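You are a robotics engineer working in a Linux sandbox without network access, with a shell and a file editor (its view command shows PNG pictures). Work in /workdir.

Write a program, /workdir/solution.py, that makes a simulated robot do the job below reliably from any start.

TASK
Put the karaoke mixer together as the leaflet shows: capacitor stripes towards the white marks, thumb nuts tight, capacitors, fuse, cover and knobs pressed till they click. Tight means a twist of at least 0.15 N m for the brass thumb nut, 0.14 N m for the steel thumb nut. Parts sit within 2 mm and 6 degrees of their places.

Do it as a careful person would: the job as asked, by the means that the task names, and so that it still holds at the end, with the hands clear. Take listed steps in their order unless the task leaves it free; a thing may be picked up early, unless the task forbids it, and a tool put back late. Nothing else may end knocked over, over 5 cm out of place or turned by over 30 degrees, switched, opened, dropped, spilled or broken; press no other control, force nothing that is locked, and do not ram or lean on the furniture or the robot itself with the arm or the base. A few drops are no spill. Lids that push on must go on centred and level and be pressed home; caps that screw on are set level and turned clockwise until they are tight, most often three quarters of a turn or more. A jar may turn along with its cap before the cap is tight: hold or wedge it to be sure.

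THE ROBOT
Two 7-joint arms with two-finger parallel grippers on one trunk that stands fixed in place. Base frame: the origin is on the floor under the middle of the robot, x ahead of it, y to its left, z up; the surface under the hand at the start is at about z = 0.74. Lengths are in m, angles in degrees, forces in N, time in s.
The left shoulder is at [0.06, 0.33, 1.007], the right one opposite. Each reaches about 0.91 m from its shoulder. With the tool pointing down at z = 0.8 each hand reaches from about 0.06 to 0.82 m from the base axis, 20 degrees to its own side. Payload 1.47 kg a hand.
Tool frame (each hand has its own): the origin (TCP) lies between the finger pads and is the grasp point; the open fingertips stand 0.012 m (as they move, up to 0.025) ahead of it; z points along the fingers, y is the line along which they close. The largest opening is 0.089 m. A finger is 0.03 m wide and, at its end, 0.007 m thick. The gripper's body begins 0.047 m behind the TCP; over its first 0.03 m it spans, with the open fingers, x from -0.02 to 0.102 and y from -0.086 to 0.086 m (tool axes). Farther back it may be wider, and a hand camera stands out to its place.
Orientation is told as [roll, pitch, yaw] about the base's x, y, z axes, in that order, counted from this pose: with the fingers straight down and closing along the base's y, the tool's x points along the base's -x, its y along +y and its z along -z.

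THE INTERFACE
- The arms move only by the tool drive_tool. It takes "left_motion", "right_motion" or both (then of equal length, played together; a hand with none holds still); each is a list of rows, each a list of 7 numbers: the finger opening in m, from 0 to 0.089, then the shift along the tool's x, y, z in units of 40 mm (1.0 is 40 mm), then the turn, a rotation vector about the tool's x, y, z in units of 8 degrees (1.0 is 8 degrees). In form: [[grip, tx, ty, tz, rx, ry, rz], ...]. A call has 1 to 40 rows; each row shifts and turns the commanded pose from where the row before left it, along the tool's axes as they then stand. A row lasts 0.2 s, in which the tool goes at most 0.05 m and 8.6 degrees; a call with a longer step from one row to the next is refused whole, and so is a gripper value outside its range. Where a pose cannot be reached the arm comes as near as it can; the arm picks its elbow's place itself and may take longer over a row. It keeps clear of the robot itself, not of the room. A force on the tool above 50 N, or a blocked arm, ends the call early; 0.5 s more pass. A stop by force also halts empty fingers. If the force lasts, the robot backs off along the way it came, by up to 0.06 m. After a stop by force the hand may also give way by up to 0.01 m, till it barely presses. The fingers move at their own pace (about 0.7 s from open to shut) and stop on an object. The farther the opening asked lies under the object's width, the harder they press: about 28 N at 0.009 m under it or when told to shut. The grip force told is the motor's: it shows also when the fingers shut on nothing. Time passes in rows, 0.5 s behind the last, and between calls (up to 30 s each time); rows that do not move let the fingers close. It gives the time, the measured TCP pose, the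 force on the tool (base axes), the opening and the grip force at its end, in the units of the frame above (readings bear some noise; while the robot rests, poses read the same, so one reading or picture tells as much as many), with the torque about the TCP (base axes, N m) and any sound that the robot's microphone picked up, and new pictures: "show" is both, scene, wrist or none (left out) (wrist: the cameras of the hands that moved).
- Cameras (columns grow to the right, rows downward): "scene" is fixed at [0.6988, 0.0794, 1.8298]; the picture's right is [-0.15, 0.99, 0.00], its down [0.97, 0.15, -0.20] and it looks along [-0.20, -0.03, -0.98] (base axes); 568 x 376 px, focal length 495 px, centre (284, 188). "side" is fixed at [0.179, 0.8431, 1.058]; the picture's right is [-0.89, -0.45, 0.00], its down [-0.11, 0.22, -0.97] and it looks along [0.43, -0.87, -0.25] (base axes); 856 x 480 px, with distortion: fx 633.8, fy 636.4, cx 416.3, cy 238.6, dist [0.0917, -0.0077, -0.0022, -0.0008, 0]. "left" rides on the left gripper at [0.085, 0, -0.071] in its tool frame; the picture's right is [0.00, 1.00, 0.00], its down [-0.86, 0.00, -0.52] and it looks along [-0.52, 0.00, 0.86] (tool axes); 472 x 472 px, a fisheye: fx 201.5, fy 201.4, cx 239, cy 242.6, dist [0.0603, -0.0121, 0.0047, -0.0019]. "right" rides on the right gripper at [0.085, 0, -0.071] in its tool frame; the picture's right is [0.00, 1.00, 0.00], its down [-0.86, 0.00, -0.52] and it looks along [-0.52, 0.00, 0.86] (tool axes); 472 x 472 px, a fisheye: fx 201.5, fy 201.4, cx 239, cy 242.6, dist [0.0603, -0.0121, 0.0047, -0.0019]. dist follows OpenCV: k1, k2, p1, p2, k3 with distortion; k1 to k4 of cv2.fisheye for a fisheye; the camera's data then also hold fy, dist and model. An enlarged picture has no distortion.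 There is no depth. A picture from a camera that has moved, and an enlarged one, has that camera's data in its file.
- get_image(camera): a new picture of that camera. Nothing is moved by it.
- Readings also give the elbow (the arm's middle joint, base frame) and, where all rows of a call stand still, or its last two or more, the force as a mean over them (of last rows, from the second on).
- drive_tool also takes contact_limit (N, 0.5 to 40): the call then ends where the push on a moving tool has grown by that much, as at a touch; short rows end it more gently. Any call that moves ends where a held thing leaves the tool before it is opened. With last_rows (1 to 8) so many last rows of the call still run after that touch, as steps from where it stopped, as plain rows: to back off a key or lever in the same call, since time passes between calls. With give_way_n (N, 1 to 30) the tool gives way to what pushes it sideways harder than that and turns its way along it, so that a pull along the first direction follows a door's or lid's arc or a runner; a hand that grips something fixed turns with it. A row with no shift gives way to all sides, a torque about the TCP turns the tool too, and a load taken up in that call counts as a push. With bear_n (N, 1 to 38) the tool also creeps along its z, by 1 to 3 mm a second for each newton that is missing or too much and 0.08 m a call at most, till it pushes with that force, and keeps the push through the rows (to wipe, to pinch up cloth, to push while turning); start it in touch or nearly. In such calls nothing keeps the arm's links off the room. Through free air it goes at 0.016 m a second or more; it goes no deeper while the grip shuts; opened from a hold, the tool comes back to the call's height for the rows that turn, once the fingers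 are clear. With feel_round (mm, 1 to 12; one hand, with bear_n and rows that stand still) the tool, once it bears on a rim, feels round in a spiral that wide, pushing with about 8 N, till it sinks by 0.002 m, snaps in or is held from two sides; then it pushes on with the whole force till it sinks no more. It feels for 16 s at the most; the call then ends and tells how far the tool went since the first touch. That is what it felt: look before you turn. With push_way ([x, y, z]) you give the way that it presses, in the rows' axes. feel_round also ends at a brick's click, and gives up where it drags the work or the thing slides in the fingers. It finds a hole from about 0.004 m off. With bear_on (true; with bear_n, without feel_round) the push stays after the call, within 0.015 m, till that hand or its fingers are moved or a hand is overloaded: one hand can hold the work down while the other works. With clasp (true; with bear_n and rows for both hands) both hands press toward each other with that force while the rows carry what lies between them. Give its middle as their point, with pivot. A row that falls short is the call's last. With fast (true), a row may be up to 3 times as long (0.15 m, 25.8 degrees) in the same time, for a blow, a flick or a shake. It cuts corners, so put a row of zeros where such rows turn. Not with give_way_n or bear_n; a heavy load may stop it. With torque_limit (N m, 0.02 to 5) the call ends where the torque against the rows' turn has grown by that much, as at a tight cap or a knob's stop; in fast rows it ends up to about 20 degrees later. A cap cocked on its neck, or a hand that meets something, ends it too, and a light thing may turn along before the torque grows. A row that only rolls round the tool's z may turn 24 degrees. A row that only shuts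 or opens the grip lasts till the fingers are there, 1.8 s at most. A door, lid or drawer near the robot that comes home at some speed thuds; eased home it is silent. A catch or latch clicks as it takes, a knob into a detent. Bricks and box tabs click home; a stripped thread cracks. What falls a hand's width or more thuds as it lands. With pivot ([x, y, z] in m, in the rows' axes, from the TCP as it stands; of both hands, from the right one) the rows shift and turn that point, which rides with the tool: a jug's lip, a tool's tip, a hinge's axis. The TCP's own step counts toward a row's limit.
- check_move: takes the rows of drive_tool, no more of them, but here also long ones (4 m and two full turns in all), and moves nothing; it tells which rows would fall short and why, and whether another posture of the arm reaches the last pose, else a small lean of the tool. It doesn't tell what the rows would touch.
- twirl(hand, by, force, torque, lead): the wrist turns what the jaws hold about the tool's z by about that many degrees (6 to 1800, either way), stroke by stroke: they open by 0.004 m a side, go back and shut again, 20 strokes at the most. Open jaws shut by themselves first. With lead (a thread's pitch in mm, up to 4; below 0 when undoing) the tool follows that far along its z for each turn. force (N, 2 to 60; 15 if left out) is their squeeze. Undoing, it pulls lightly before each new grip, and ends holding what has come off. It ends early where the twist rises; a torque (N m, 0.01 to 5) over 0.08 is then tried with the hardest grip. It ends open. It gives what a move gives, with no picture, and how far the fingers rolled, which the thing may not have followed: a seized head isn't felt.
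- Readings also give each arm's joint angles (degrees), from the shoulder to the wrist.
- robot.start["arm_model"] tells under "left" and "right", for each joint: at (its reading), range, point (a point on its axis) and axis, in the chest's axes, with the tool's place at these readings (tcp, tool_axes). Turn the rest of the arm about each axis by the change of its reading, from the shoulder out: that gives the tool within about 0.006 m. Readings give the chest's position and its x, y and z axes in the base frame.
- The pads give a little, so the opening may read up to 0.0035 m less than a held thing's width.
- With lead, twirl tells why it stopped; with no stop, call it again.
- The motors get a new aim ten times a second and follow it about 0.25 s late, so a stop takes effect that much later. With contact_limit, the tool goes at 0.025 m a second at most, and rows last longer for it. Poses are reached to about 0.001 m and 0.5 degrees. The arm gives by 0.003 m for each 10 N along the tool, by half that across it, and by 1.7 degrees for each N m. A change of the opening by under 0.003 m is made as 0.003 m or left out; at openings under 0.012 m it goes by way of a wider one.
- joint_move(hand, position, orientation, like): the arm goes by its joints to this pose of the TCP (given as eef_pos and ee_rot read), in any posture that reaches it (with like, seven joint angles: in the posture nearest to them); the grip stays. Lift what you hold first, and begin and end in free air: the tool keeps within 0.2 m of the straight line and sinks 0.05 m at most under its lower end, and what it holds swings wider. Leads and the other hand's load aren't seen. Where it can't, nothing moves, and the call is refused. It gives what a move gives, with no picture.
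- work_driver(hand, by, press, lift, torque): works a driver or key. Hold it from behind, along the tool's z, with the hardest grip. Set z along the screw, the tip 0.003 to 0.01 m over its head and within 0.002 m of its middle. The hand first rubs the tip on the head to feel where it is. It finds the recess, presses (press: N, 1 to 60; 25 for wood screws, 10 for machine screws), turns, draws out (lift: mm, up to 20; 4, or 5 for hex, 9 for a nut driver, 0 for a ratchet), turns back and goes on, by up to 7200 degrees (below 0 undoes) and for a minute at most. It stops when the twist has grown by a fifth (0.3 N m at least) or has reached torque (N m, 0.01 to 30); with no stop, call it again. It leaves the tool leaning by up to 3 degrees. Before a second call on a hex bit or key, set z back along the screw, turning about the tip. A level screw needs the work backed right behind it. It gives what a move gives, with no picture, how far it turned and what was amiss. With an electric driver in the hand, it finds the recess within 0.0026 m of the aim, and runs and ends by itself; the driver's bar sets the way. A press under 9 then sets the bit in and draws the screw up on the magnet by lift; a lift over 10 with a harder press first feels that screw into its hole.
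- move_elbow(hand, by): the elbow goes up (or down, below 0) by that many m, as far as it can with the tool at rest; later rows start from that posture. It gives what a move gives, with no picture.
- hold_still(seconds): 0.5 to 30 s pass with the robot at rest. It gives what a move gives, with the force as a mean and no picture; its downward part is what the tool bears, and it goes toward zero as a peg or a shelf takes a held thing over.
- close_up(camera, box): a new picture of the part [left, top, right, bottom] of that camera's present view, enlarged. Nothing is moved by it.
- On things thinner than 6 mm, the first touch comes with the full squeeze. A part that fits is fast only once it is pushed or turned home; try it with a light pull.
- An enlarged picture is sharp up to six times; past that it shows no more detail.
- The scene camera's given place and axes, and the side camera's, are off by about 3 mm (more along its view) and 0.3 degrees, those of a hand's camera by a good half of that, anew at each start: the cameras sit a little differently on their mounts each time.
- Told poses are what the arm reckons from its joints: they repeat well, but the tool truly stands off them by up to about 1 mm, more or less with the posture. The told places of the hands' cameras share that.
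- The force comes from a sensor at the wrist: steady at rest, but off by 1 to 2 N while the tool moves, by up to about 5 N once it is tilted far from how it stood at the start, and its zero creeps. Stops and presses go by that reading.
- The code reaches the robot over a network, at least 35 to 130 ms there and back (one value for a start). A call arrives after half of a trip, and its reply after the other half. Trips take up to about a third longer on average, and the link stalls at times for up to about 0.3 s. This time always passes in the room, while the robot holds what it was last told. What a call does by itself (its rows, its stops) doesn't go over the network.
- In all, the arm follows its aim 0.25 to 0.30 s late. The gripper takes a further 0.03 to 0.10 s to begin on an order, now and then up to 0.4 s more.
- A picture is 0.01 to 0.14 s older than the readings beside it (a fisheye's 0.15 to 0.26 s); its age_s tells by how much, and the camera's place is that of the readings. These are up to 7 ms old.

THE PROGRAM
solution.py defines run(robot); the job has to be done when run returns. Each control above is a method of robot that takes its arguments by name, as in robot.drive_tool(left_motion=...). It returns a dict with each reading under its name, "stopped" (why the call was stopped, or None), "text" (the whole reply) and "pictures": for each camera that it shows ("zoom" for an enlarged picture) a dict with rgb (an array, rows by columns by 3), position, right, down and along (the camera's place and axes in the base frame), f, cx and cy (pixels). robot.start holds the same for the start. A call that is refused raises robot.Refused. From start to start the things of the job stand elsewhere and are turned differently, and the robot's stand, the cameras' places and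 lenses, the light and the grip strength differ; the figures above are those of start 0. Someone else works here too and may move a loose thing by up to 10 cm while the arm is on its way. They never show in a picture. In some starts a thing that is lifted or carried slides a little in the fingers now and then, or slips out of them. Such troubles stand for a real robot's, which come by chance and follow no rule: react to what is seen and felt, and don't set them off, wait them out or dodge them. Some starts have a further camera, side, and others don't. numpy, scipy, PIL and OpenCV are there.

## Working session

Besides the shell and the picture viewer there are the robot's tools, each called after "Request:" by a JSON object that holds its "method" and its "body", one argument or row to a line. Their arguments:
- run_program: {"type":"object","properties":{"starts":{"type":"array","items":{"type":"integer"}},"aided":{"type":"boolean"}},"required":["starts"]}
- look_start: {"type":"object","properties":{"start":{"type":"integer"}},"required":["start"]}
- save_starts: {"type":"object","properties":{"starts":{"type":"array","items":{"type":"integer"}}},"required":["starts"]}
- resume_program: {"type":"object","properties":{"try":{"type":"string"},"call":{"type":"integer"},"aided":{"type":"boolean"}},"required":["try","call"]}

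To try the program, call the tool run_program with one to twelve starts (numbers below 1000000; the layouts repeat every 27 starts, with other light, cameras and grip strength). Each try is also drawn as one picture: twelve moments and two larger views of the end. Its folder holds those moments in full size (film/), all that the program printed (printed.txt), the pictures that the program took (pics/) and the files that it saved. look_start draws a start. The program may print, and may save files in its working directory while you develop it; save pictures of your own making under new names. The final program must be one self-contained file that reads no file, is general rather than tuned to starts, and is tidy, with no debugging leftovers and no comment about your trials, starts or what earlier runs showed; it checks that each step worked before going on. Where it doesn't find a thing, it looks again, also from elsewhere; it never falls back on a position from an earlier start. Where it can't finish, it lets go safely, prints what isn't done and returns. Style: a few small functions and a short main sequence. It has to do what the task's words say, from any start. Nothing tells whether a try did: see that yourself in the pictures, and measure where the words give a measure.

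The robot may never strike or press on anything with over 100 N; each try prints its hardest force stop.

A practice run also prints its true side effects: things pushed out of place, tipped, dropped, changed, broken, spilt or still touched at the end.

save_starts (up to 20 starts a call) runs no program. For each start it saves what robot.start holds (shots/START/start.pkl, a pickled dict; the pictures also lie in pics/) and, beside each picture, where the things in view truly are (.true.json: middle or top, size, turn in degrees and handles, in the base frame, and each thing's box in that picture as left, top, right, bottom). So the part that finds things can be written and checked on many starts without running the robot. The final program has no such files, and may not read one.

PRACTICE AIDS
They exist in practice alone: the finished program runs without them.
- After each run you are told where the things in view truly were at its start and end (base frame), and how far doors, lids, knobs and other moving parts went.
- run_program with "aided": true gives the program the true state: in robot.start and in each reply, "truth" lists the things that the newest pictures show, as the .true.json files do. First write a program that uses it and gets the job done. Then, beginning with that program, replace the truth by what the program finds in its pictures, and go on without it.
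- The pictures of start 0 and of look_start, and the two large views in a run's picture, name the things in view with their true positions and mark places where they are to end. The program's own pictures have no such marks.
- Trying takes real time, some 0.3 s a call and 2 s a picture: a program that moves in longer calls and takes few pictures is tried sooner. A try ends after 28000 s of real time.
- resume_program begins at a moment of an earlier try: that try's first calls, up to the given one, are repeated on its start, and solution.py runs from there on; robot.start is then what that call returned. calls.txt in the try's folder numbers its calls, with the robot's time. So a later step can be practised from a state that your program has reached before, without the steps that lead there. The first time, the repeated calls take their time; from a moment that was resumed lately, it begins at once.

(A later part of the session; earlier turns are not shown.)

```bash
cd /workdir && cat src/c_vision.py src/d_arm.py
```

```text
# ---------------------------------------------------------------- seeing

HUES = {"red": 357, "orange": 22, "tan": 33, "brass": 45, "green": 135, "cyan": 205, "blue": 228}
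REACHES = (2, 1.5, 1, 1, 0.7, 0.5)
NO_SHIFT = np.zeros((1, 3))


def camera_pose(picture):
    pose = shift(*np.multiply(picture["position"], 1000))
    pose[:3, :3] = Rotation.from_matrix(np.c_[picture["right"], picture["down"], picture["along"]]).as_matrix()
    return pose


def sample(image, pixels):
    return cv2.remap(image, pixels, None, cv2.INTER_LINEAR, borderMode=cv2.BORDER_REPLICATE)


class View:
    """An enlarged picture, the camera's pose and the bodies (solids, pose) that may block its sight."""

    def __init__(self, picture, correction, blockers):
        self.rgb = cv2.GaussianBlur(picture["rgb"].astype(np.float32), (0, 0), 0.8)
        self.told, self.focal, self.centre = camera_pose(picture), picture["f"], (picture["cx"], picture["cy"])
        self.correct(correction)
        self.blockers, self.maps = [], {}
        self.block(blockers)

    def correct(self, correction):
        self.pose = self.told @ correction
        self.eye = self.pose[:3, 3]
        self.matrix = self.pose[:3, :3] @ [[self.focal, 0, 0], [0, self.focal, 0], [*self.centre, 1]]

    def block(self, bodies):
        for solids, pose in bodies:
            pixels = self.project(apply(pose, corners(solids)))
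            self.blockers.append((pixels.min(0), pixels.max(0), (solids, pose)))

    def behind(self, bodies):
        """The same view with these bodies in the way, too."""
        view = copy(self)
        view.blockers = list(self.blockers)
        view.block(bodies)
        return view

    def project(self, points, shifts=0 * UP):
        points, shifts = np.float32((points - self.eye) @ self.matrix), np.float32(shifts @ self.matrix)
        x, y, depth = (points[..., axis] + shifts[..., axis] for axis in range(3))
        depth = np.maximum(depth, np.float32(1))
        return np.stack([x / depth, y / depth], -1)

    def rays(self, pixels):
        return np.c_[pixels, np.ones(len(pixels))] @ inverse(self.matrix)

    def pixel_size(self, point):
        return max((point - self.eye) @ self.pose[:3, 2], 50) / self.focal

    def frames(self, pixels):
        """Whether the region of these pixels reaches into the picture."""
        pixels = pixels.reshape(-1, 2)
        return (pixels.max(0) > 0).all() and (pixels.min(0) < self.rgb.shape[1::-1]).all()

    def inside(self, pixels):
        (rows, columns, _), x, y = self.rgb.shape, pixels[..., 0], pixels[..., 1]
        return (x > 3) & (x < columns - 4) & (y > 3) & (y < rows - 4)

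    def unblocked(self, points):
        pixels = self.project(points)
        low, high = pixels.min(0, initial=np.inf), pixels.max(0, initial=-np.inf)
        bodies = [body for start, end, body in self.blockers if (start < high).all() and (end > low).all()]
        return in_sight(bodies, self.eye, points)

    def shows(self, points):
        return self.inside(self.project(points)) & self.unblocked(points)

    def likeness(self, colour):
        """How much each pixel has that colour, 0 to 1, with the grey bench taken as white."""
        if colour not in self.maps:
            pixels = self.rgb[::5, ::5].reshape(-1, 3) + 1
            greyness = pixels.min(1) / pixels.max(1)
            greys = pixels[greyness >= min(0.65, np.quantile(greyness, 0.7))]
            white = np.median(greys[greys[:, 1] >= 0.6 * np.quantile(greys[:, 1], 0.9)], 0)
            hue, saturation, value = cv2.split(cv2.cvtColor(self.rgb / white, cv2.COLOR_RGB2HSV))
            vivid, black = np.clip((saturation - 0.12) / 0.25, 0, 1), np.clip((0.8 - value) / 0.4, 0, 1)
            self.maps.update(black=black, pale=(1 - vivid) * np.clip((value - 0.4) / 0.3, 0, 1))
            for name, middle in HUES.items():
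                self.maps[name] = vivid * (value > 0.12) * np.clip((abs(abs(hue - middle) - 180) - 162) / 9, 0, 1)
        return self.maps[colour]

    def edge_map(self, blur):
        """For each pixel, the doubled angle across the edge there, as a vector that is long for plain edges."""
        if blur not in self.maps and blur > 1:
            self.maps[blur] = np.clip(cv2.GaussianBlur(self.edge_map(1), (0, 0), 0.5 * blur) * blur ** 0.6, -1, 1)
        elif blur not in self.maps:
            right, down = cv2.Sobel(self.rgb, -1, 1, 0) / 8, cv2.Sobel(self.rgb, -1, 0, 1) / 8
            products = right ** 2 - down ** 2, 2 * right * down, right ** 2 + down ** 2
            cos, sin, strength = (sum(cv2.split(each)) for each in products)
            strength = cv2.dilate(strength, np.ones((3, 3)))[..., None]
            self.maps[blur] = cv2.merge([cos, sin]) / (strength + 2 * np.sqrt(strength) + 1)
        return self.maps[blur]

    def surface(self, solids, pose):
        """Points that a body shows to this view, and some beside it, by the colour to expect."""
        middle, size, angle = cv2.minAreaRect(self.project(apply(pose, corners(solids))))
        box = cv2.boxPoints((middle, tuple(np.add(size, 0.25 * min(size))), angle))
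        spread = np.outer(np.arange(150 + 20 * len(solids)), (0.7548777, 0.5698403)) % 1
        rays = self.rays(box[0] + spread @ (box[[1, 3]] - box[0])) * self.pixel_size(pose[:3, 3]) * self.focal
        enter = entries(solids, apply(inverse(pose), self.eye), apply(inverse(pose), self.eye + rays))
        hit = np.isfinite(enter.min(0))
        colours = np.where(hit, np.array([solid.colour or "" for solid in solids])[enter.argmin(0)], "other")
        points = self.eye + rays * np.where(hit, enter.min(0), 1)[:, None]
        return {colour: points[colours == colour] for colour in set(colours) - {""}}

    def edges(self, solids, pose):
        """The edge points of a body that this view shows, and the edges' directions, in the body's frame."""
        points, ways = outline(solids, apply(inverse(pose), self.eye), np.clip(max(solids[0].half) / 20, 0.6, 2))
        shown = self.shows(apply(pose, points))
        return points[shown], ways[shown]

    def nearest_edges(self, points, ways, reach):
        """For each edge point: the direction across it, how far off the picture's edge is, and how plain."""
        across = np.cross(points - self.eye, ways)
        across /= length(across)[:, None] + 1e-9
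        pixel = self.pixel_size(points.mean(0))
        reach = max(reach, 2 * pixel)
        offsets = np.arange(-reach - pixel, reach + 1.1 * pixel, pixel / 2)
        lines = points[:, None] + offsets[:, None] * across[:, None]
        profile = sum(sample(self.rgb, self.project(lines, k * pixel * ways[:, None])) for k in (-1.5, 0, 1.5)) / 3
        slope = length(profile[:, 2:] - profile[:, :-2])
        before, here, after = slope[:, :-2], slope[:, 1:-1], slope[:, 2:]
        peaks = here * ((here > before) & (here >= after))
        best = np.arange(len(points)), (peaks * np.exp(-(offsets[2:-2] / reach) ** 2)).argmax(1)
        between = np.clip((after - before)[best] / (abs(2 * here - before - after)[best] + 1e-6), -1, 1)
        return across, offsets[2:-2][best[1]] + between * pixel / 4, np.clip((peaks[best] - 2) / 8, 0, 1)

    def pulls(self, pose, edges, reach, frames):
        """Weighted equations (last column: the right side) for nudges in these frames that bring the edges home."""
        points = apply(pose, edges[0])
        across, gap, plain = self.nearest_edges(points, edges[1] @ pose[:3, :3].T, reach)
        pixel = self.pixel_size(points.mean(0))
        weight = np.sqrt(plain / (1 + (gap / max(0.4 * reach, 0.6 * pixel)) ** 2)) / (0.3 + pixel)
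        levers = [each @ frame[:3, :3] for frame in frames
                  for each in (across, np.radians(np.cross(points - frame[:3, 3], across)))]
        return weight[:, None] * np.column_stack([*levers, gap])


def solve(equations, so_far, slack):
    """The unknowns that best meet the equations and stay within about their slack."""
    equations = np.vstack([*equations, np.c_[np.diag(1 / np.array(slack)), -so_far / slack]])
    return so_far + np.linalg.lstsq(equations[:, :-1], equations[:, -1], rcond=None)[0]


def fit(solids, guess, views, slack, frame=None, reaches=REACHES):
    """Draws a body onto the edges in the views, by a nudge in the frame's axes of about the slack at most."""
    frame = shift(*guess[:3, 3]) if frame is None else frame
    outlines = [(view, view.edges(solids, guess)) for view in views]
    pose, moved = guess, np.zeros(6)
    for reach in reaches:
        moved = solve([view.pulls(pose, edges, reach, [frame]) for view, edges in outlines if len(edges[0])], moved, slack)
        pose = frame @ nudge(moved) @ inverse(frame) @ guess
    return pose


def calibrate(chassis, views):
    """How a camera truly sits on its mount, from its views of the chassis with the hand turned differently."""
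    starts = [sharpen(CHASSIS, chassis, [view], 3, 1)[1] for view in views]
    outlines = [view.edges(CHASSIS.solids, start) for view, start in zip(views, starts)]
    moved = np.zeros(12)
    for reach in (2, 2, *REACHES):
        equations = []
        for view, edges, start in zip(views, outlines, starts):
            pulls = view.pulls(start, edges, reach, [chassis, view.pose])
            ahead = inverse(chassis @ nudge(moved[:6])) @ start
            pulls[:, -1] += pulls[:, :6] @ np.r_[ahead[:3, 3], turn_of(ahead)]
            equations.append(pulls)
        moved = solve(equations, moved, (9, 9, 0.001, 0.001, 0.001, 9, 0.3, 0.3, 0.3, 0.03, 0.03, 0.03))
        starts = [chassis @ nudge(moved[:6])] * len(views)
        for view in views:
            view.correct(nudge(-moved[6:]))
    return nudge(-moved[6:]), starts[0]


def agreement(solids, mark, pose, views, shifts=NO_SHIFT, blur=0.3):
    """How well a body's edges and colours agree with the views, 0 to 1, for each shift of its pose.

    Without a colour to mark it only the edges count, and a fair number of them will do for the whole."""
    sums, counts, wholes = defaultdict(float), defaultdict(float), defaultdict(float)
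    for view in views:
        if not view.frames(view.project(apply(pose, corners(solids)), shifts[:, None])):
            continue
        points, ways = outline(solids, apply(inverse(pose), view.eye), max(blur, max(solids[0].half) / 25, 1.2))
        points, ways = apply(pose, points), ways @ pose[:3, :3].T
        along = 2 * np.radians(bearing((view.project(points, ways) - view.project(points)).T))
        edge_map = view.edge_map(2 ** round(np.log2(np.clip(blur / view.pixel_size(pose[:3, 3]), 1, 16))))
        for name, points in {"edges": points, **(view.surface(solids, pose) if mark else {})}.items():
            pixels = view.project(points, shifts[:, None])
            if name == "edges":
                found = sample(edge_map, pixels)
                found = -found[..., 0] * np.cos(along) - found[..., 1] * np.sin(along)
            else:
                found = 1 - sample(view.likeness(mark), pixels) if name == "other" else sample(view.likeness(name), pixels)
            shown = view.inside(pixels) & view.unblocked(points)
            sums[name] += (found * shown).sum(1)
            counts[name] += shown.sum(1)
            wholes[name] = max(wholes[name], len(points)) if mark else 120
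    means = {name: sums[name] / np.maximum(counts[name], 0.6 * wholes[name]) for name in sums}
    edges, marked = means.pop("edges", np.zeros(len(shifts))), means.pop(mark, 0)
    return (2 * edges + marked + sum(means.values()) / max(len(means), 1)) / 4 if mark else edges


def best_of(solids, mark, pose, views, shifts, yaws, blur, pivot):
    """The best (agreement, pose) among these shifts and turns about an upright axis through the pivot."""
    poses = [shift(*pivot) @ turn(z=yaw) @ shift(*-pivot) @ pose for yaw in yaws]
    scores = np.array([agreement(solids, mark, each, views, shifts, blur) for each in poses])
    yaw, place = np.unravel_index(scores.argmax(), scores.shape)
    return scores.max(), shift(*shifts[place]) @ poses[yaw]


def symmetry(kind, pose):
    return kind.symmetry if abs(pose[2, 2]) > 0.7 else 1


def with_stripe(pose, views):
    """The pose of a standing capacitor, turned so that its -y points at the white wedge on its top.

    The light patch on the rim tells roughly where that is, unless the fingers shade it; the wedge's sides tell exactly."""
    angles = np.radians(np.arange(360))
    circle = np.c_[np.sin(angles), -np.cos(angles), 0 * angles]
    patch, sides = np.zeros((2, 360))
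    for view in views:
        top = fit(CAPACITOR.solids[1:], pose, [view], (1, 1, 0.001, 0.001, 0.001, 0.001), reaches=REACHES[2:])
        rings = apply(top, [radius * circle + 32 * UP for radius in (5, 5.5, 6, 7.8, 8.2, 8.6)])
        light = np.sqrt(sample(view.rgb, view.project(rings)))
        if view.shows(rings[4]).all():
            patch += correlate1d(light[3:].min(2).mean(0), np.repeat([-1, 1, -1], [26, 51, 26]), mode="wrap")
        if view.shows(rings[0]).all():
            sides += length(correlate1d(light, np.arange(-3, 4), axis=1, mode="wrap")).sum(0)
    yaws = patch.argmax() + np.array(sorted(range(-24, 25), key=abs))
    return pose @ turn(z=yaws[(np.roll(sides, 25) * np.roll(sides, -25))[yaws % 360].argmax()])


def rated(kind, pose, views):
    """A fitted pose with its agreement before it."""
    pose = with_stripe(pose, views) if kind is CAPACITOR and pose[2, 2] > 0.7 else pose
    return agreement(kind.solids, kind.mark, pose, views)[0], pose


def sharpen(kind, pose, views, step, twist):
    """Tries ever smaller shifts and turns on the bench around a rough pose, and ends with a fit."""
    turns = np.arange(-2, 3) if symmetry(kind, pose) else np.zeros(1)
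    while step > 1.3:
        step, twist, middle = step / 2.5, twist / 2.5, apply(pose, kind.solids[0].middle)
        pose = best_of(kind.solids, kind.mark, pose, views, grid(5 * step, step), twist * turns, step, middle)[1]
    return rated(kind, fit(kind.solids, pose, views, (3, 3, 0.001, 0.001, 0.001, 5 if turns.any() else 0.001)), views)


def slide(kind, guess, views, frame, slack):
    """The (agreement, pose) of a thing that is most likely near the guess, but may be off along the axis with the most slack."""
    shifts = np.outer(np.arange(-10, 10, 0.5), frame[:3, np.argmax(slack)])
    rough = best_of(kind.solids, kind.mark, guess, views, shifts, [0], 0.6, UP)[1]
    close, far = (rated(kind, fit(kind.solids, start, views, slack, frame, REACHES[2:]), views) for start in (guess, rough))
    return far if far[0] > close[0] + 0.03 else close


def sightings(mark, height, views):
    """Places at that height where a patch of this solid's size and colour shows, plainest first."""
    found = []
    for view in views:
        size = min(mark.half[:2]) * view.focal / (view.eye[2] - height)
        likeness = view.likeness(mark.colour)
        patch = cv2.stackBlur(likeness, (int(2.5 * size) | 1,) * 2) - cv2.blur(likeness, (int(6 * size) | 1,) * 2)
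        rows, columns = np.nonzero((patch > 0.08) & (patch == cv2.dilate(patch, np.ones((int(3 * size) | 1,) * 2))))
        rays = view.rays(np.c_[columns, rows])
        places = view.eye + rays * (height - view.eye[2]) / rays[:, 2:]
        shown = view.shows(places) & (length(places - view.eye) < 600)
        found += zip(patch[rows, columns][shown], places[shown])
    places = np.zeros((0, 3))
    for _, place in sorted(found, key=lambda each: -each[0]):
        if (length(places - place) > max(mark.half[:2])).all():
            places = np.vstack([places, place])
    return places


def search(kind, rest, views, vacant):
    """Where a thing that rests on the bench in this way may be: (agreement, pose), best first."""
    mark = next(solid for solid in kind.solids if solid.colour == kind.mark)
    middle, step = apply(rest, mark.middle), max(1.5, min(mark.half[:2]) / 4, max(mark.half) / 14)
    shifts = grid(0.8 * max(mark.half) + 2 * step, step)
    yaws = np.arange(0, 360 / symmetry(kind, rest), 12) if symmetry(kind, rest) else [0]
    yaws = np.arange(-24, 25, 4) if kind is LEAFLET else yaws
    places = [place for place in sightings(mark, BENCH + middle[2], views) if vacant(place)]
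    rough = [best_of(kind.solids[:8], kind.mark, shift(*place - middle) @ rest, views, shifts, some, step, place)
             for place in places[:150 // len(yaws)] for some in np.array_split(yaws, 1 + len(yaws) // 6)]
    rough = sorted((each for each in rough if vacant(each[1][:3, 3])), key=lambda each: -each[0])
    found = [sharpen(kind, pose, views, step, 12) for score, pose in rough[:12] if score > 0.7 * rough[0][0]]
    return sorted(found, key=lambda each: -each[0])


# ---------------------------------------------------------------- the arms

DOWN = np.diag([-1.0, 1.0, -1.0, 1.0])
STILL = [0.0] * 6
CAMERA = block(93.5, 0, 35, 32, -99, -66)


def tool_pose(place, yaw, lean=(0, 0, 0)):
    return shift(*place) @ turn(*lean) @ turn(z=yaw) @ DOWN


def yaw_of(poses):
    return bearing([poses[..., 1, 1] - poses[..., 0, 0], -poses[..., 1, 0] - poses[..., 0, 1]])


def lean_of(pose):
    return turn_of(pose @ DOWN @ turn(z=-yaw_of(pose)))


def fingertip(width):
    """How far the fingertips stand ahead of the tool's origin at this opening."""
    return np.interp(width, [0, 20, 30, 50, 70, 88.8], [24.8, 25.6, 25.2, 23, 18.8, 12.4])


def hand(width):
    tip = fingertip(width)
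    finger = ((1.1, 29, 2.2, 38.5, 1.7), (4.75, 29.4, 5.1, 38.5, 0.9), (9.6, 29, 4.6, 38.5, 17.5),
              (10, 30, 20, 55, 39), (15, 30, 40, 70, 53), (22 - width / 19, 30, 64 - width / 9.5, 100, 68))
    return [*[block(0, side * (width / 2 + y), broad, thick, tip - start, tip - end)
              for side in (-1, 1) for y, broad, thick, start, end in finger],
            block(4, 0, 48, 98, -130, -47), block(-42, 0, 24, 34, -118, -81), drum(0, 0, 90, -300, -130)]


@cache
def skin(width):
    """Points all over the hand, closest on the fingers."""
    *blocks, wrist = hand(width)
    return np.vstack([*[faces(solid, 4 if solid.half[1] < 3 else 8) for solid in (*blocks, CAMERA)], rims(wrist, 8)[:, :3]])


class Arm:
    def __init__(self, robot, name):
        self.robot, self.name, self.side = robot, name, 1 if name == "left" else -1
        model = robot.start["arm_model"][name]
        self.shoulder = 1000 * np.add(robot.start["chest position"], model["point"][0])
        self.roll_sense = -np.sign(np.dot(model["axis"][6], model["tool_axes"][2]))
        self.aim = self.home = tool_pose((400, 420 * self.side, 950), 45 * self.side)
        self.opening, self.clicks = 89, 0
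        self.read(robot.start)
        self.lens = robot.start["pictures"][name]
        self.mount = inverse(self.pose) @ camera_pose(self.lens)
        self.correction = np.eye(4)
        self.load = None   # the part in the fingers, with its pose in the tool's frame
        self.level = None  # how an upright tool stood in the tool's frame when the part was gripped
        self.shunned = []  # poses at which something went wrong

    def read(self, reply):
        self.pose = shift(*np.multiply(reply[self.name + "_eef_pos"], 1000))
        self.pose[:3, :3] = Rotation.from_euler("xyz", reply[self.name + "_ee_rot"], degrees=True).as_matrix()
        self.pose = self.pose @ DOWN
        self.width = 1000 * reply[self.name + "_gripper_width"]
        self.elbow = np.multiply(reply[self.name + "_elbow"], 1000)
        self.roll = 180 + self.roll_sense * reply[self.name + "_joint angles"][6]
        self.clicks += any(sound in str(reply.get("heard")) for sound in ("snap", "click"))
        return reply

    def roll_at(self, poses):
        """The last joint's angle at these poses: 0 and 360 are its stops, with the camera towards the shoulder."""
        return (yaw_of(poses) - bearing((poses[..., :3, 3] - self.shoulder).T).T) % 360

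    def strain(self, poses):
        """A cost that grows near a shunned pose, the end of the reach, the last joint's stops and a straight wrist."""
        axis = poses[..., :3, 2]
        way = poses[..., :3, 3] - 247 * axis - self.shoulder
        stretch = np.hypot(length(np.cross(way, axis)) - 76, (way * axis).sum(-1))
        twist = abs(self.roll_at(poses) - 180) + 40 * length(axis[..., :2])
        outward = (way * axis)[..., :2].sum(-1) / length(way[..., :2])
        shun = sum(8 * np.exp(-(((poses - pose) * (1, 1, 1, 0.02)) ** 2).sum((-1, -2))) for pose in self.shunned)
        return (shun + np.interp(stretch, [180, 260, 590, 632, 645, 900], [100, 0, 0, 6, 100, 999])
                + np.interp(twist, [0, 145, 163, 173], [0, 1, 8, 100]) + np.interp(outward, [0.66, 0.78], [0, 100]))

    def raise_elbow(self):
        """Lifts an elbow that has swung aside, as the joints would soon run out of range with it there."""
        way = self.pose[:3, 3] - 247 * self.pose[:3, 2] - self.shoulder
        if abs(np.cross(way, self.elbow - self.shoulder)[2]) > 50 * length(way[:2]):
            self.read(self.robot.move_elbow(hand=self.name, by=0.2))
            log("elbow", REC.last[self.name + "_joint angles"], self.elbow)

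    def path(self, goals, step):
        """Poses that lead through the goals, turning the way that keeps the last joint off its stops."""
        poses = [self.pose]
        roll = self.roll + wrapped(self.roll_at(self.pose) - self.roll)
        for goal in goals:
            start = poses[-1]
            lean, yaw, swing = lean_of(start), yaw_of(start), wrapped(yaw_of(goal) - yaw_of(start))
            roll += swing - bearing(goal[:3, 3] - self.shoulder) + bearing(start[:3, 3] - self.shoulder)
            if not -10 < roll < 370:
                swing, roll = swing + roll % 360 - roll, roll % 360
            way, sway = goal[:3, 3] - start[:3, 3], lean_of(goal) - lean
            count = int(max(length(way) / step, (length(sway) + abs(swing)) / 8.3) + 0.999)
            poses += [tool_pose(start[:3, 3] + way * t, yaw + swing * t, lean + sway * t)
                      for t in np.linspace(0, 1, count + 1)[1:]]
        return poses

    def bulk(self):
        """Points on the hand and on what it holds, in the tool's frame."""
        return np.vstack([skin(round(max(self.width, self.opening))), *([self.load.region()] if self.load else [])])

    def holds(self):
        return self.width > self.opening + 3

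    def drive(self, rows, **options):
        for first in range(0, len(rows), 40):
            motion = [[float(value) for value in (self.opening / 1000, *row)] for row in rows[first:first + 40]]
            reply = self.read(self.robot.drive_tool(**{self.name + "_motion": motion}, **options))
            if self.load and not self.holds():
                raise Setback(f"the {self.load.kind.name} left the fingers")
            if reply["stopped"]:
                break
        return reply

    def follow(self, *goals, step=45, **options):
        poses, self.aim = self.path(goals, step), goals[-1]
        steps = [inverse(a) @ b for a, b in zip(poses, poses[1:])]
        return self.drive([[*(each[:3, 3] / 40), *(turn_of(each) / 8)] for each in steps] + [STILL], **options)

    def move(self, *goals, step=45):
        """Goes through the goals in free air, and makes sure that it arrives."""
        stopped = self.follow(*goals, step=step)["stopped"]
        if not stopped and near(self.pose, goals[-1], 25, 10) and not near(self.pose, goals[-1], 4, 3):
            self.follow(goals[-1])
        if not near(self.pose, goals[-1], 4, 3):
            raise Setback(f"the {self.name} hand did not get to its place")

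    def set_fingers(self, opening):
        self.opening = round(np.clip(opening, 0, 89))
        self.drive([STILL])

    def look(self, regions, blockers=()):
        """Enlarged pictures of these regions, each given by some points, once the arm is at rest."""
        self.read(self.robot.hold_still(seconds=0.5))
        return [View(self.close_up(points), self.correction, [(hand(self.width), self.pose), *blockers]) for points in regions]

    def close_up(self, points):
        seen, lens = apply(inverse(self.pose @ self.mount), points), self.lens
        flat = np.clip(seen[:, :2] / np.maximum(seen[:, 2:], 1), -1.3, 1.3)
        square = (flat.max(0) + flat.min(0)) / 2 + CUBE[::2, :2] * np.clip(np.ptp(flat, axis=0).max() / 2, 0.15, 0.85)
        matrix = np.array([[lens["f"], 0, lens["cx"]], [0, lens["fy"], lens["cy"]], [0, 0, 1]])
        box = np.sort(cv2.fisheye.distortPoints(square[None], matrix, np.array(lens["dist"]))[0], 0)[1:3]
        box = np.clip(box, 0, lens["rgb"].shape[1::-1]).round().astype(int).ravel().tolist()
        return self.robot.close_up(camera=self.name, box=box)["pictures"]["zoom"]
```

```bash
cd /workdir && cat src/e_world.py src/f_plan.py
```

```text
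# ---------------------------------------------------------------- the bench

MAP_CORNER, MAP_SIZE = np.array([150, -800]), np.array([1000, 1600])
PLAIN, FAINT = 0.42, 0.3  # the least agreement at which a thing counts as seen: anywhere, and where it is expected


@dataclass(eq=False)
class Thing:
    kind: Kind
    pose: np.ndarray

    def body(self):
        return self.kind.solids, self.pose

    def region(self, margin=0):
        return apply(self.pose, corners(self.kind.solids) + margin * CUBE)

    def regions(self, margin):
        """What to take pictures of: a small thing as a whole, a long one by halves."""
        region = self.region(margin)
        return [(region + end.mean(0)) / 2 for end in (region[:4], region[4:])] if self.kind.solids[0].half[0] > 50 else [region]


def cells(points):
    x, y = (np.clip(points[..., axis] - MAP_CORNER[axis] + 0.5, 0, MAP_SIZE[axis] - 1).astype(int) for axis in (0, 1))
    return x, y


def relief(bodies):
    """A map of the heights of these bodies (solids, pose) over the bench, with a cell for each mm."""
    shapes = [apply(pose, rims(solid, 2)[:, :3] if solid.round else corners([solid])) for solids, pose in bodies for solid in solids]
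    heights = np.zeros(MAP_SIZE, np.float32)
    for points in sorted(shapes, key=lambda points: points[:, 2].max()):
        cv2.fillConvexPoly(heights, cv2.convexHull(np.int32(points[:, 1::-1] - MAP_CORNER[::-1] + 0.5)), points[:, 2].max() - BENCH)
    return heights


def rests(kind):
    """The ways in which a thing of this kind may rest on the bench."""
    if kind is LEAFLET:
        return [turn(z=-90) @ turn(x=75)]
    return [shift(z=kind.solids[0].half[0]) @ turn(y=90)] if kind is FUSE else [np.eye(4)]


class Bench:
    """The arms, and all that they know of the things before them."""

    def __init__(self, robot):
        self.arms = [Arm(robot, "left"), Arm(robot, "right")]
        self.things, self.backdrop, self.refuted = [], [], []
        self.clutter = np.zeros(MAP_SIZE, np.uint8)
        self.todo = list(STEPS)
        self.chassis = CHASSIS  # with all that has been fitted to it
        self.span = 375         # how far the kit spreads along the wall from the middle of its leaflet

    def known(self, kind):
        return [thing for thing in self.things if thing.kind is kind]

    @property
    def mixer(self):
        return self.known(self.chassis)[0]

    def tick_off(self):
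        """Notes that the first step is done: its part belongs to the mixer from now on."""
        step, mixer = self.todo.pop(0), self.mixer
        solids = [solid._replace(middle=tuple(np.add(solid.middle, step.seat))) for solid in step.kind.solids]
        self.chassis = mixer.kind = replace(self.chassis, solids=self.chassis.solids + solids)

    def bodies(self, but=None):
        return [thing.body() for thing in self.things if thing is not but and thing.kind is not LEAFLET] + self.backdrop

    def neighbours(self):
        """The room to leave for other leaflets: along the wall on the right, beyond the last part that lies there."""
        if not self.backdrop:
            return []
        (_, leaflet), (_, ground) = self.backdrop
        x, y, _ = apply(inverse(ground), [thing.pose[:3, 3] for thing in self.things]).T
        self.span = x[y > -50].max(initial=self.span)
        return [(SHEET, leaflet @ shift(self.span + middle)) for middle in (260, 680)]

    def missing(self):
        kinds = [self.chassis, LEAFLET] + [step.kind for step in self.todo]
        for thing in self.things + [arm.load for arm in self.arms if arm.load]:
            kinds.remove(thing.kind)
        return kinds

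    def vacant(self, place):
        return in_sight(self.bodies(), place + 1500 * UP, np.array([[*place[:2], BENCH - 1]]))[0]

    def doubt(self, thing):
        """What speaks against a find: it lies far from the kit, or a close look has refuted it before."""
        place = thing.pose[:3, 3]
        refuted = sum(each.kind is thing.kind and length(each.pose[:3, 3] - place) < 15 for each in self.refuted)
        return 0.15 * refuted + max(0, abs(place[1]) - 450) / 1000

    def find(self, kinds, views):
        """Notes the missing things of these kinds that the views show, the surest first."""
        found = [(score, Thing(kind, pose)) for kind in dict.fromkeys(self.missing()) if kind in kinds
                 for rest in rests(kind) for score, pose in search(kind, rest, views, self.vacant)]
        for score, thing in sorted(((score - self.doubt(thing), thing) for score, thing in found), key=lambda each: -each[0]):
            if score > PLAIN and thing.kind in self.missing() and self.vacant(thing.region().mean(0)):
                log("found", thing.kind.name, round(score, 2), thing.pose[:3, 3], round(bearing(thing.pose[:, 1]) - 90))
                self.things.append(thing)
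                bodies = [thing.body()]
                if thing.kind is LEAFLET:
                    bodies = self.backdrop = [(SHEET, thing.pose), (ROOM, thing.pose @ turn(x=-75))]
                for view in views:
                    view.block(bodies)

    def find_clutter(self, views):
        """Notes where the views show something other than the bench, the known things and their shadows."""
        places = grid(750, 4) + (640, 0, BENCH)
        seen, bare = np.zeros((2, len(places)), bool)
        for view in views:
            shown = np.flatnonzero(view.inside(view.project(places)))
            shown = shown[view.unblocked(places[shown])]
            columns, rows = view.project(places[shown]).astype(int).T
            contrast = cv2.morphologyEx(np.log(view.rgb[..., 1] + 10), cv2.MORPH_GRADIENT, np.ones((5, 5)))
            seen[shown] = True
            bare[shown] |= ((contrast < 0.13) & (view.likeness("pale") > 0.5))[rows, columns]
        self.clutter[:] = 0
        self.clutter[cells(places[seen & ~bare])] = 1
        heights = np.minimum(relief(self.bodies()), 50)
        shaded = (cv2.dilate(heights, np.ones((19, 19))) > 0) | (cv2.blur(heights, (71, 71)) > 6)
        specks = cv2.boxFilter(self.clutter, -1, (21, 21), normalize=False) < 9
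        self.clutter = cv2.dilate(self.clutter * ~(shaded | specks), np.ones((13, 13)))


class Terrain:
    """The obstacles on the bench, with ever wider margins around them."""

    def __init__(self, bench, but=None):
        self.heights, self.clutter = relief(bench.bodies(but) + bench.neighbours()), bench.clutter
        self.margins = [(cv2.dilate(self.heights, cv2.getStructuringElement(cv2.MORPH_ELLIPSE, (size, size))), cost)
                        for size, cost in ((1, 12), (5, 6), (11, 2), (23, 0.6))]

    def has_room(self, kind, pose):
        """Whether a thing of this kind stays clear of all others at this pose."""
        low, high = corners(kind.solids)[[0, -1]]
        where = cells(apply(pose, np.mgrid[low[0]:high[0]:30j, low[1]:high[1]:15j, low[2]:high[2]:2j].T))
        return not ((self.margins[1][0][where] > 1) | (self.clutter[where] > 0)).any()

    def clash(self, poses, points):
        """A cost that grows as these points of a hand or a part near an obstacle, for each of its poses."""
        poses = np.float32(shift(z=-BENCH) @ poses)
        places = np.float32(points) @ poses[:, :3, :3].swapaxes(1, 2) + poses[:, None, :3, 3]
        where, heights = cells(places), places[..., 2]
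        costs = sum(cost * np.sqrt(np.maximum(tops[where] - heights, 0).max(1)) for tops, cost in self.margins)
        return costs + np.sqrt((self.clutter[where] * (heights < 35)).sum(1))


# ---------------------------------------------------------------- getting about

CRUISE = BENCH + 60  # nothing on the bench stands as high


def raised(pose, points):
    return shift(z=max(0, CRUISE - apply(pose, points)[:, 2].min())) @ pose


def lift(arm):
    if apply(arm.pose, arm.bulk())[:, 2].min() < CRUISE - 3:
        arm.move(raised(arm.pose, arm.bulk()), step=15)


def travel(bench, arm, goal):
    """Parks the other arm, then goes up, across and down to the goal, round whatever stands in the way."""
    def route(limit):
        bends = [shift(x=min(0, limit - end[0, 3])) @ end for end in (arm.pose, goal)]
        return np.array([raised(pose, points) for pose in arm.path([*bends, goal], 25 if arm.load else 40)])

    other = bench.arms[arm.side > 0]
    if goal is not arm.home and not near(other.pose, other.home, 20, 20):
        travel(bench, other, other.home)
    lift(arm)
    arm.raise_elbow()
    points, terrain = arm.bulk(), Terrain(bench)
    routes = [route(limit) for limit in range(950, 400, -60)]
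    arm.move(*min(routes, key=lambda poses: (terrain.clash(poses, points) + arm.strain(poses) / 10 + 0.5).sum())[1:], goal)


def overlook(bench, x, y, regions):
    """Views of these regions from high above this place on the bench, by an empty hand, best that on its side."""
    arm = min(bench.arms, key=lambda arm: (bool(arm.load), -arm.side * y))
    arm.opening = 89
    travel(bench, arm, tool_pose((min(x, 640), y + 135 * arm.side, 1060), 90 * arm.side, (-15 * arm.side, 0, 0)))
    return arm.look(regions, bench.bodies())


def survey(bench, x):
    """Looks over the whole bench, along a line at this x, for all that is missing."""
    views = []
    for y in (425, 250, 75, -425, -250, -75):
        views += overlook(bench, x, y, [(middle, y, BENCH) + CUBE * (165, 165, 0) for middle in (535, 785)])
    bench.find([bench.chassis], views)
    if bench.things and not bench.backdrop:
        bench.find([FACE_PLATE, COVER], views)
        bench.find([LEAFLET], views)
        for arm, own in zip(bench.arms[::-1], (views[6:], views[:6])) if bench.backdrop else ():
            adjust_camera(bench, arm, own)
    if bench.backdrop:
        bench.find([FACE_PLATE, COVER, BOARD, TRANSFORMER], views)
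        if DISC in bench.missing():  # its hub may have passed for a nut
            bench.things = [thing for thing in bench.things if thing.kind is not STEEL_NUT]
        bench.find(set(bench.missing()) - {STEEL_NUT}, views)
        bench.find([STEEL_NUT], views)
        bench.find_clutter(views)


def look_for(bench, kind):
    """A thing of this kind; if none is known, looks over the bench, and again from elsewhere."""
    for x in (640, 520, 580, None):
        if bench.known(kind):
            return bench.known(kind)[-1]
        if x:
            survey(bench, x)
    raise DeadEnd(f"no {kind.name} is to be seen")


def look_around(bench, thing):
    """Looks for a thing of this kind all round this one's place."""
    views = overlook(bench, *thing.pose[:2, 3], [region.mean(0) + CUBE * (135, 135, 0) for region in thing.regions(40)])
    bench.find([thing.kind], views)


def recheck(bench, thing):
    """Forgets a thing that is no longer seen at its place, and looks for it anew."""
    bench.things.remove(thing)
    if thing.kind is not bench.chassis:
        bench.refuted.append(thing)
    look_around(bench, thing)


def adjust_camera(bench, arm, earlier):
    """Finds how the arm's camera sits on its mount, and corrects its earlier views."""
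    views = []
    way = (bench.mixer.pose[:3, 3] - (40, 0, 0) - arm.shoulder)[:2]
    for roll, height in ((50, 850), (110, 940), (170, 850)):
        place = arm.shoulder[:2] + way * min(1, 670 / length(way))
        travel(bench, arm, tool_pose((*place, height), bearing(way) + roll * arm.side))
        views += arm.look([bench.mixer.region()], bench.bodies(bench.mixer))
    arm.correction, bench.mixer.pose = calibrate(bench.mixer.pose, views)
    log("calibrated", arm.name, arm.correction[:3, 3], turn_of(arm.correction), bench.mixer.pose[:3, 3], [agreement(CHASSIS.solids, "green", bench.mixer.pose, [v])[0].round(2) for v in views])
    for view in earlier:
        view.correct(arm.correction)
```

```bash
cd /workdir && cat src/g_grasp.py
```

```text
# ---------------------------------------------------------------- choosing a grasp

Grasp = namedtuple("Grasp", "tool width approach opening cost")  # the tool's poses are in the part's frame
Plan = namedtuple("Plan", "cost arm grasp goal direct")
NO_PLAN = Plan(np.inf, None, None, None, False)
PITCHES = (0, -1, 1, -4, 4, -8, 8, -15, 15, -22, 22, -30, 30, 40, 48, 56, 60, 64)
RELAY = 22  # the cost of setting a part down on the way


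def upright(pose):
    return pose[2, 2] > 0.7


def tilt(tools):
    return np.degrees(np.arccos(np.clip(-tools[:, 2, 2], -1, 1)))


def pinches(part):
    """The ways in which the fingers can close on a part: a level frame at the grip point, and the width along its y."""
    kind, pose = part.kind, part.pose
    if upright(pose):
        base = shift(*apply(pose, kind.grip)) @ turn(z=bearing(pose[:, 0]))
        ways = [(base @ turn(z=yaw), kind.spans[yaw % 180 == 0]) for yaw in range(0, 360, 90 if kind.symmetry else 15)]
    else:
        base = shift(*apply(pose, 15 * UP)[:2], part.region()[:, 2].min() + 0.2) @ turn(z=bearing(pose[:, 2]))
        top = corners(kind.solids)[-1, 2]
        ways = [(base @ turn(z=yaw), kind.spans[int(abs(pose[2, 0]) > 0.7)]) for yaw in (0, 180)]
        ways += [(base @ shift(top / 2 - 15) @ turn(z=yaw), top) for yaw in (90, 270)]
    return [(inverse(pose) @ frame, width) for frame, width in ways if width]


def stances(part, width, rough):
    """How the hand may come down on a part: (skew, shift of the fingers, opening).

    Askew it reaches farther and keeps off what stands close behind, but only wide parts then stay true in the grip."""
    yield 0, (0, 0, 0), width + 9
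    yield 0, (0, 0, 0), width + 5
    if width > 50:
        for way, skew, play in product((-1, 1), range(0, 25 if rough else 13, 4), (9, 21, 33)):
            angle = np.radians(skew)
            opening = min((width + play) / np.cos(angle) + 8 * angle, 89)
            rise = fingertip(width) - fingertip(opening) + opening / 2 * angle
            up = min(0, 10 - rise)
            aside = (opening / np.cos(angle) - width - 9) / 2 - (15 - up) * np.tan(angle)
            if rise + width / 2 * angle < part.kind.grip[2] + 10:
                yield from ((way * skew, (along, way * aside, up), opening) for along in ((0, -55, 55) if rough else (0,)))
    elif rough and part.kind.symmetry and upright(part.pose):
        for skew in (-20, -14, -8, 8, 14, 20):
            opening = width + 9 + 0.5 * abs(skew)
            yield skew, (0, 0, opening / 2 * abs(np.radians(skew))), opening


def grasps(part, rough=False):
    """The ways to take a part, with the lowest corner of the fingers a little past its grip point."""
    for level, width in pinches(part):
        for (skew, (along, aside, up), opening), pitch in product(stances(part, width, rough), PITCHES):
            past = 5 if abs(pitch) == 1 else 1.5 / max(np.tan(np.radians(abs(pitch))), 0.1)
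            tool = shift(np.sign(pitch) * past) @ turn(y=pitch) @ shift(-15 * np.sign(pitch), 0, fingertip(width)) @ DOWN
            shut, approach = shift(along, 0, up) @ turn(x=-0.7 * skew), shift(along, aside, up) @ turn(x=-skew)
            cost = 0.1 * abs(along) + 0.2 * abs(aside) + 0.6 * abs(skew) + 4 * (abs(pitch) == 1) + 7 * (opening < width + 9)
            yield Grasp(level @ shut @ tool, width, level @ approach @ tool, round(opening), cost)


def picks(bench, terrain, part, ways, goals, lean):
    """The cheapest (cost, arm, grasp) that take the part and lean the hand so much at most at one of the goals."""
    found = []
    for grasp, arm in product(ways, bench.arms):
        pick = (part.pose @ grasp.approach)[None]
        if (tilt(goals @ grasp.tool) < lean).any() and (strain := arm.strain(pick)[0]) < 100:
            change = np.tanh(length(turn_of(inverse(arm.pose) @ pick[0])) / 30)
            found.append((grasp.cost + strain + change + terrain.clash(pick, skin(grasp.opening))[0], arm, grasp))
    return sorted(found, key=lambda each: each[0])[:120]


def plans(bench, terrain, part, ways, goals, lean):
    """For each goal the cheapest plan that brings the part there by one of these grasps."""
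    best = [NO_PLAN] * len(goals)
    for start, arm, grasp in picks(bench, terrain, part, ways, goals, lean):
        places = goals @ grasp.tool
        costs = start + arm.strain(places) + 0.2 * tilt(places)
        for k in np.flatnonzero(costs < [min(plan.cost, 100) for plan in best]):
            cost = costs[k] + terrain.clash(places[[k]], skin(round(grasp.width) + 7))[0]
            best[k] = cheapest([best[k], Plan(cost, arm, grasp, goals[k], False)])
    return sorted((plan for plan in best if plan.arm), key=lambda plan: plan.cost)


def cheapest(some):
    return min(some, key=lambda plan: plan.cost, default=NO_PLAN)


def seat_plan(bench, terrain, part, step):
    seats = np.array([bench.mixer.pose @ shift(*step.seat) @ turn(z=360 * k / step.turns) for k in range(step.turns)])
    return cheapest(plans(bench, terrain, part, grasps(part), seats, step.lean))._replace(direct=True)


def free_poses(terrain, part):
    """Poses at which the part could be set down on the bare bench, within easy reach."""
    room = cv2.distanceTransform(np.uint8(terrain.heights + terrain.clutter == 0), cv2.DIST_L2, 3)
    spots = np.array(sorted(grid(440, 35), key=length)) + (520, 0, BENCH)
    rest = rests(part.kind)[0]
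    poses = (shift(*spot) @ turn(z=yaw) @ rest for spot in spots[room[cells(spots)] > 38] for yaw in range(0, 360, 30))
    return np.reshape(list(islice((pose for pose in poses if terrain.has_room(part.kind, pose)), 120)), (-1, 4, 4))


def choose(bench, part, step):
    """A plan that brings the part to its seat, or else to a place from which that is easy."""
    terrain = Terrain(bench, part)
    best = seat_plan(bench, terrain, part, step)
    ways = grasps(part, rough=True) if best.cost > RELAY + 5 else []
    for plan in plans(bench, terrain, part, ways, free_poses(terrain, part), 65):
        if RELAY + plan.cost + 5 < best.cost:
            onward = seat_plan(bench, terrain, Thing(part.kind, plan.goal), step)
            best = cheapest([best, plan._replace(cost=RELAY + plan.cost + onward.cost)])
    if best.cost > 100:
        raise Setback("no hand can get at it")
    log("plan", best.arm.name, round(best.cost, 1), "direct" if best.direct else best.goal[:3, 3], "yaw", round(yaw_of(part.pose @ best.grasp.tool)), round(yaw_of(best.goal @ best.grasp.tool)), "lean", lean_of(part.pose @ best.grasp.approach)[:2], best.grasp.opening)
    return best


def pull_plan(bench):
    """A plan that draws the chassis to where an upright hand reaches all studs; None if it does so now."""
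    def strain(pose):
        studs = [apply(pose, step.seat) + 30 * UP for step in STEPS if step.torque]
        return sum(min(arm.strain(tool_pose(stud, 180)) for arm in bench.arms) for stud in studs)

    mixer, terrain, rim = bench.mixer, Terrain(bench, bench.mixer), rims(CHASSIS.solids[0], 4)[:, :3]
    goals = np.array([shift(*way) @ mixer.pose @ turn(z=yaw) for way in grid(42, 7) for yaw in (-8, 0, 8)])
    goals = goals[[strain(goal) + RELAY < strain(mixer.pose) and terrain.has_room(CHASSIS, goal) for goal in goals]]
    best = cheapest(plan._replace(cost=plan.cost + strain(plan.goal) + terrain.clash(plan.goal[None], rim)[0])
                    for plan in plans(bench, terrain, mixer, grasps(mixer), goals, 30))
    return best if best.cost < 100 else None
```

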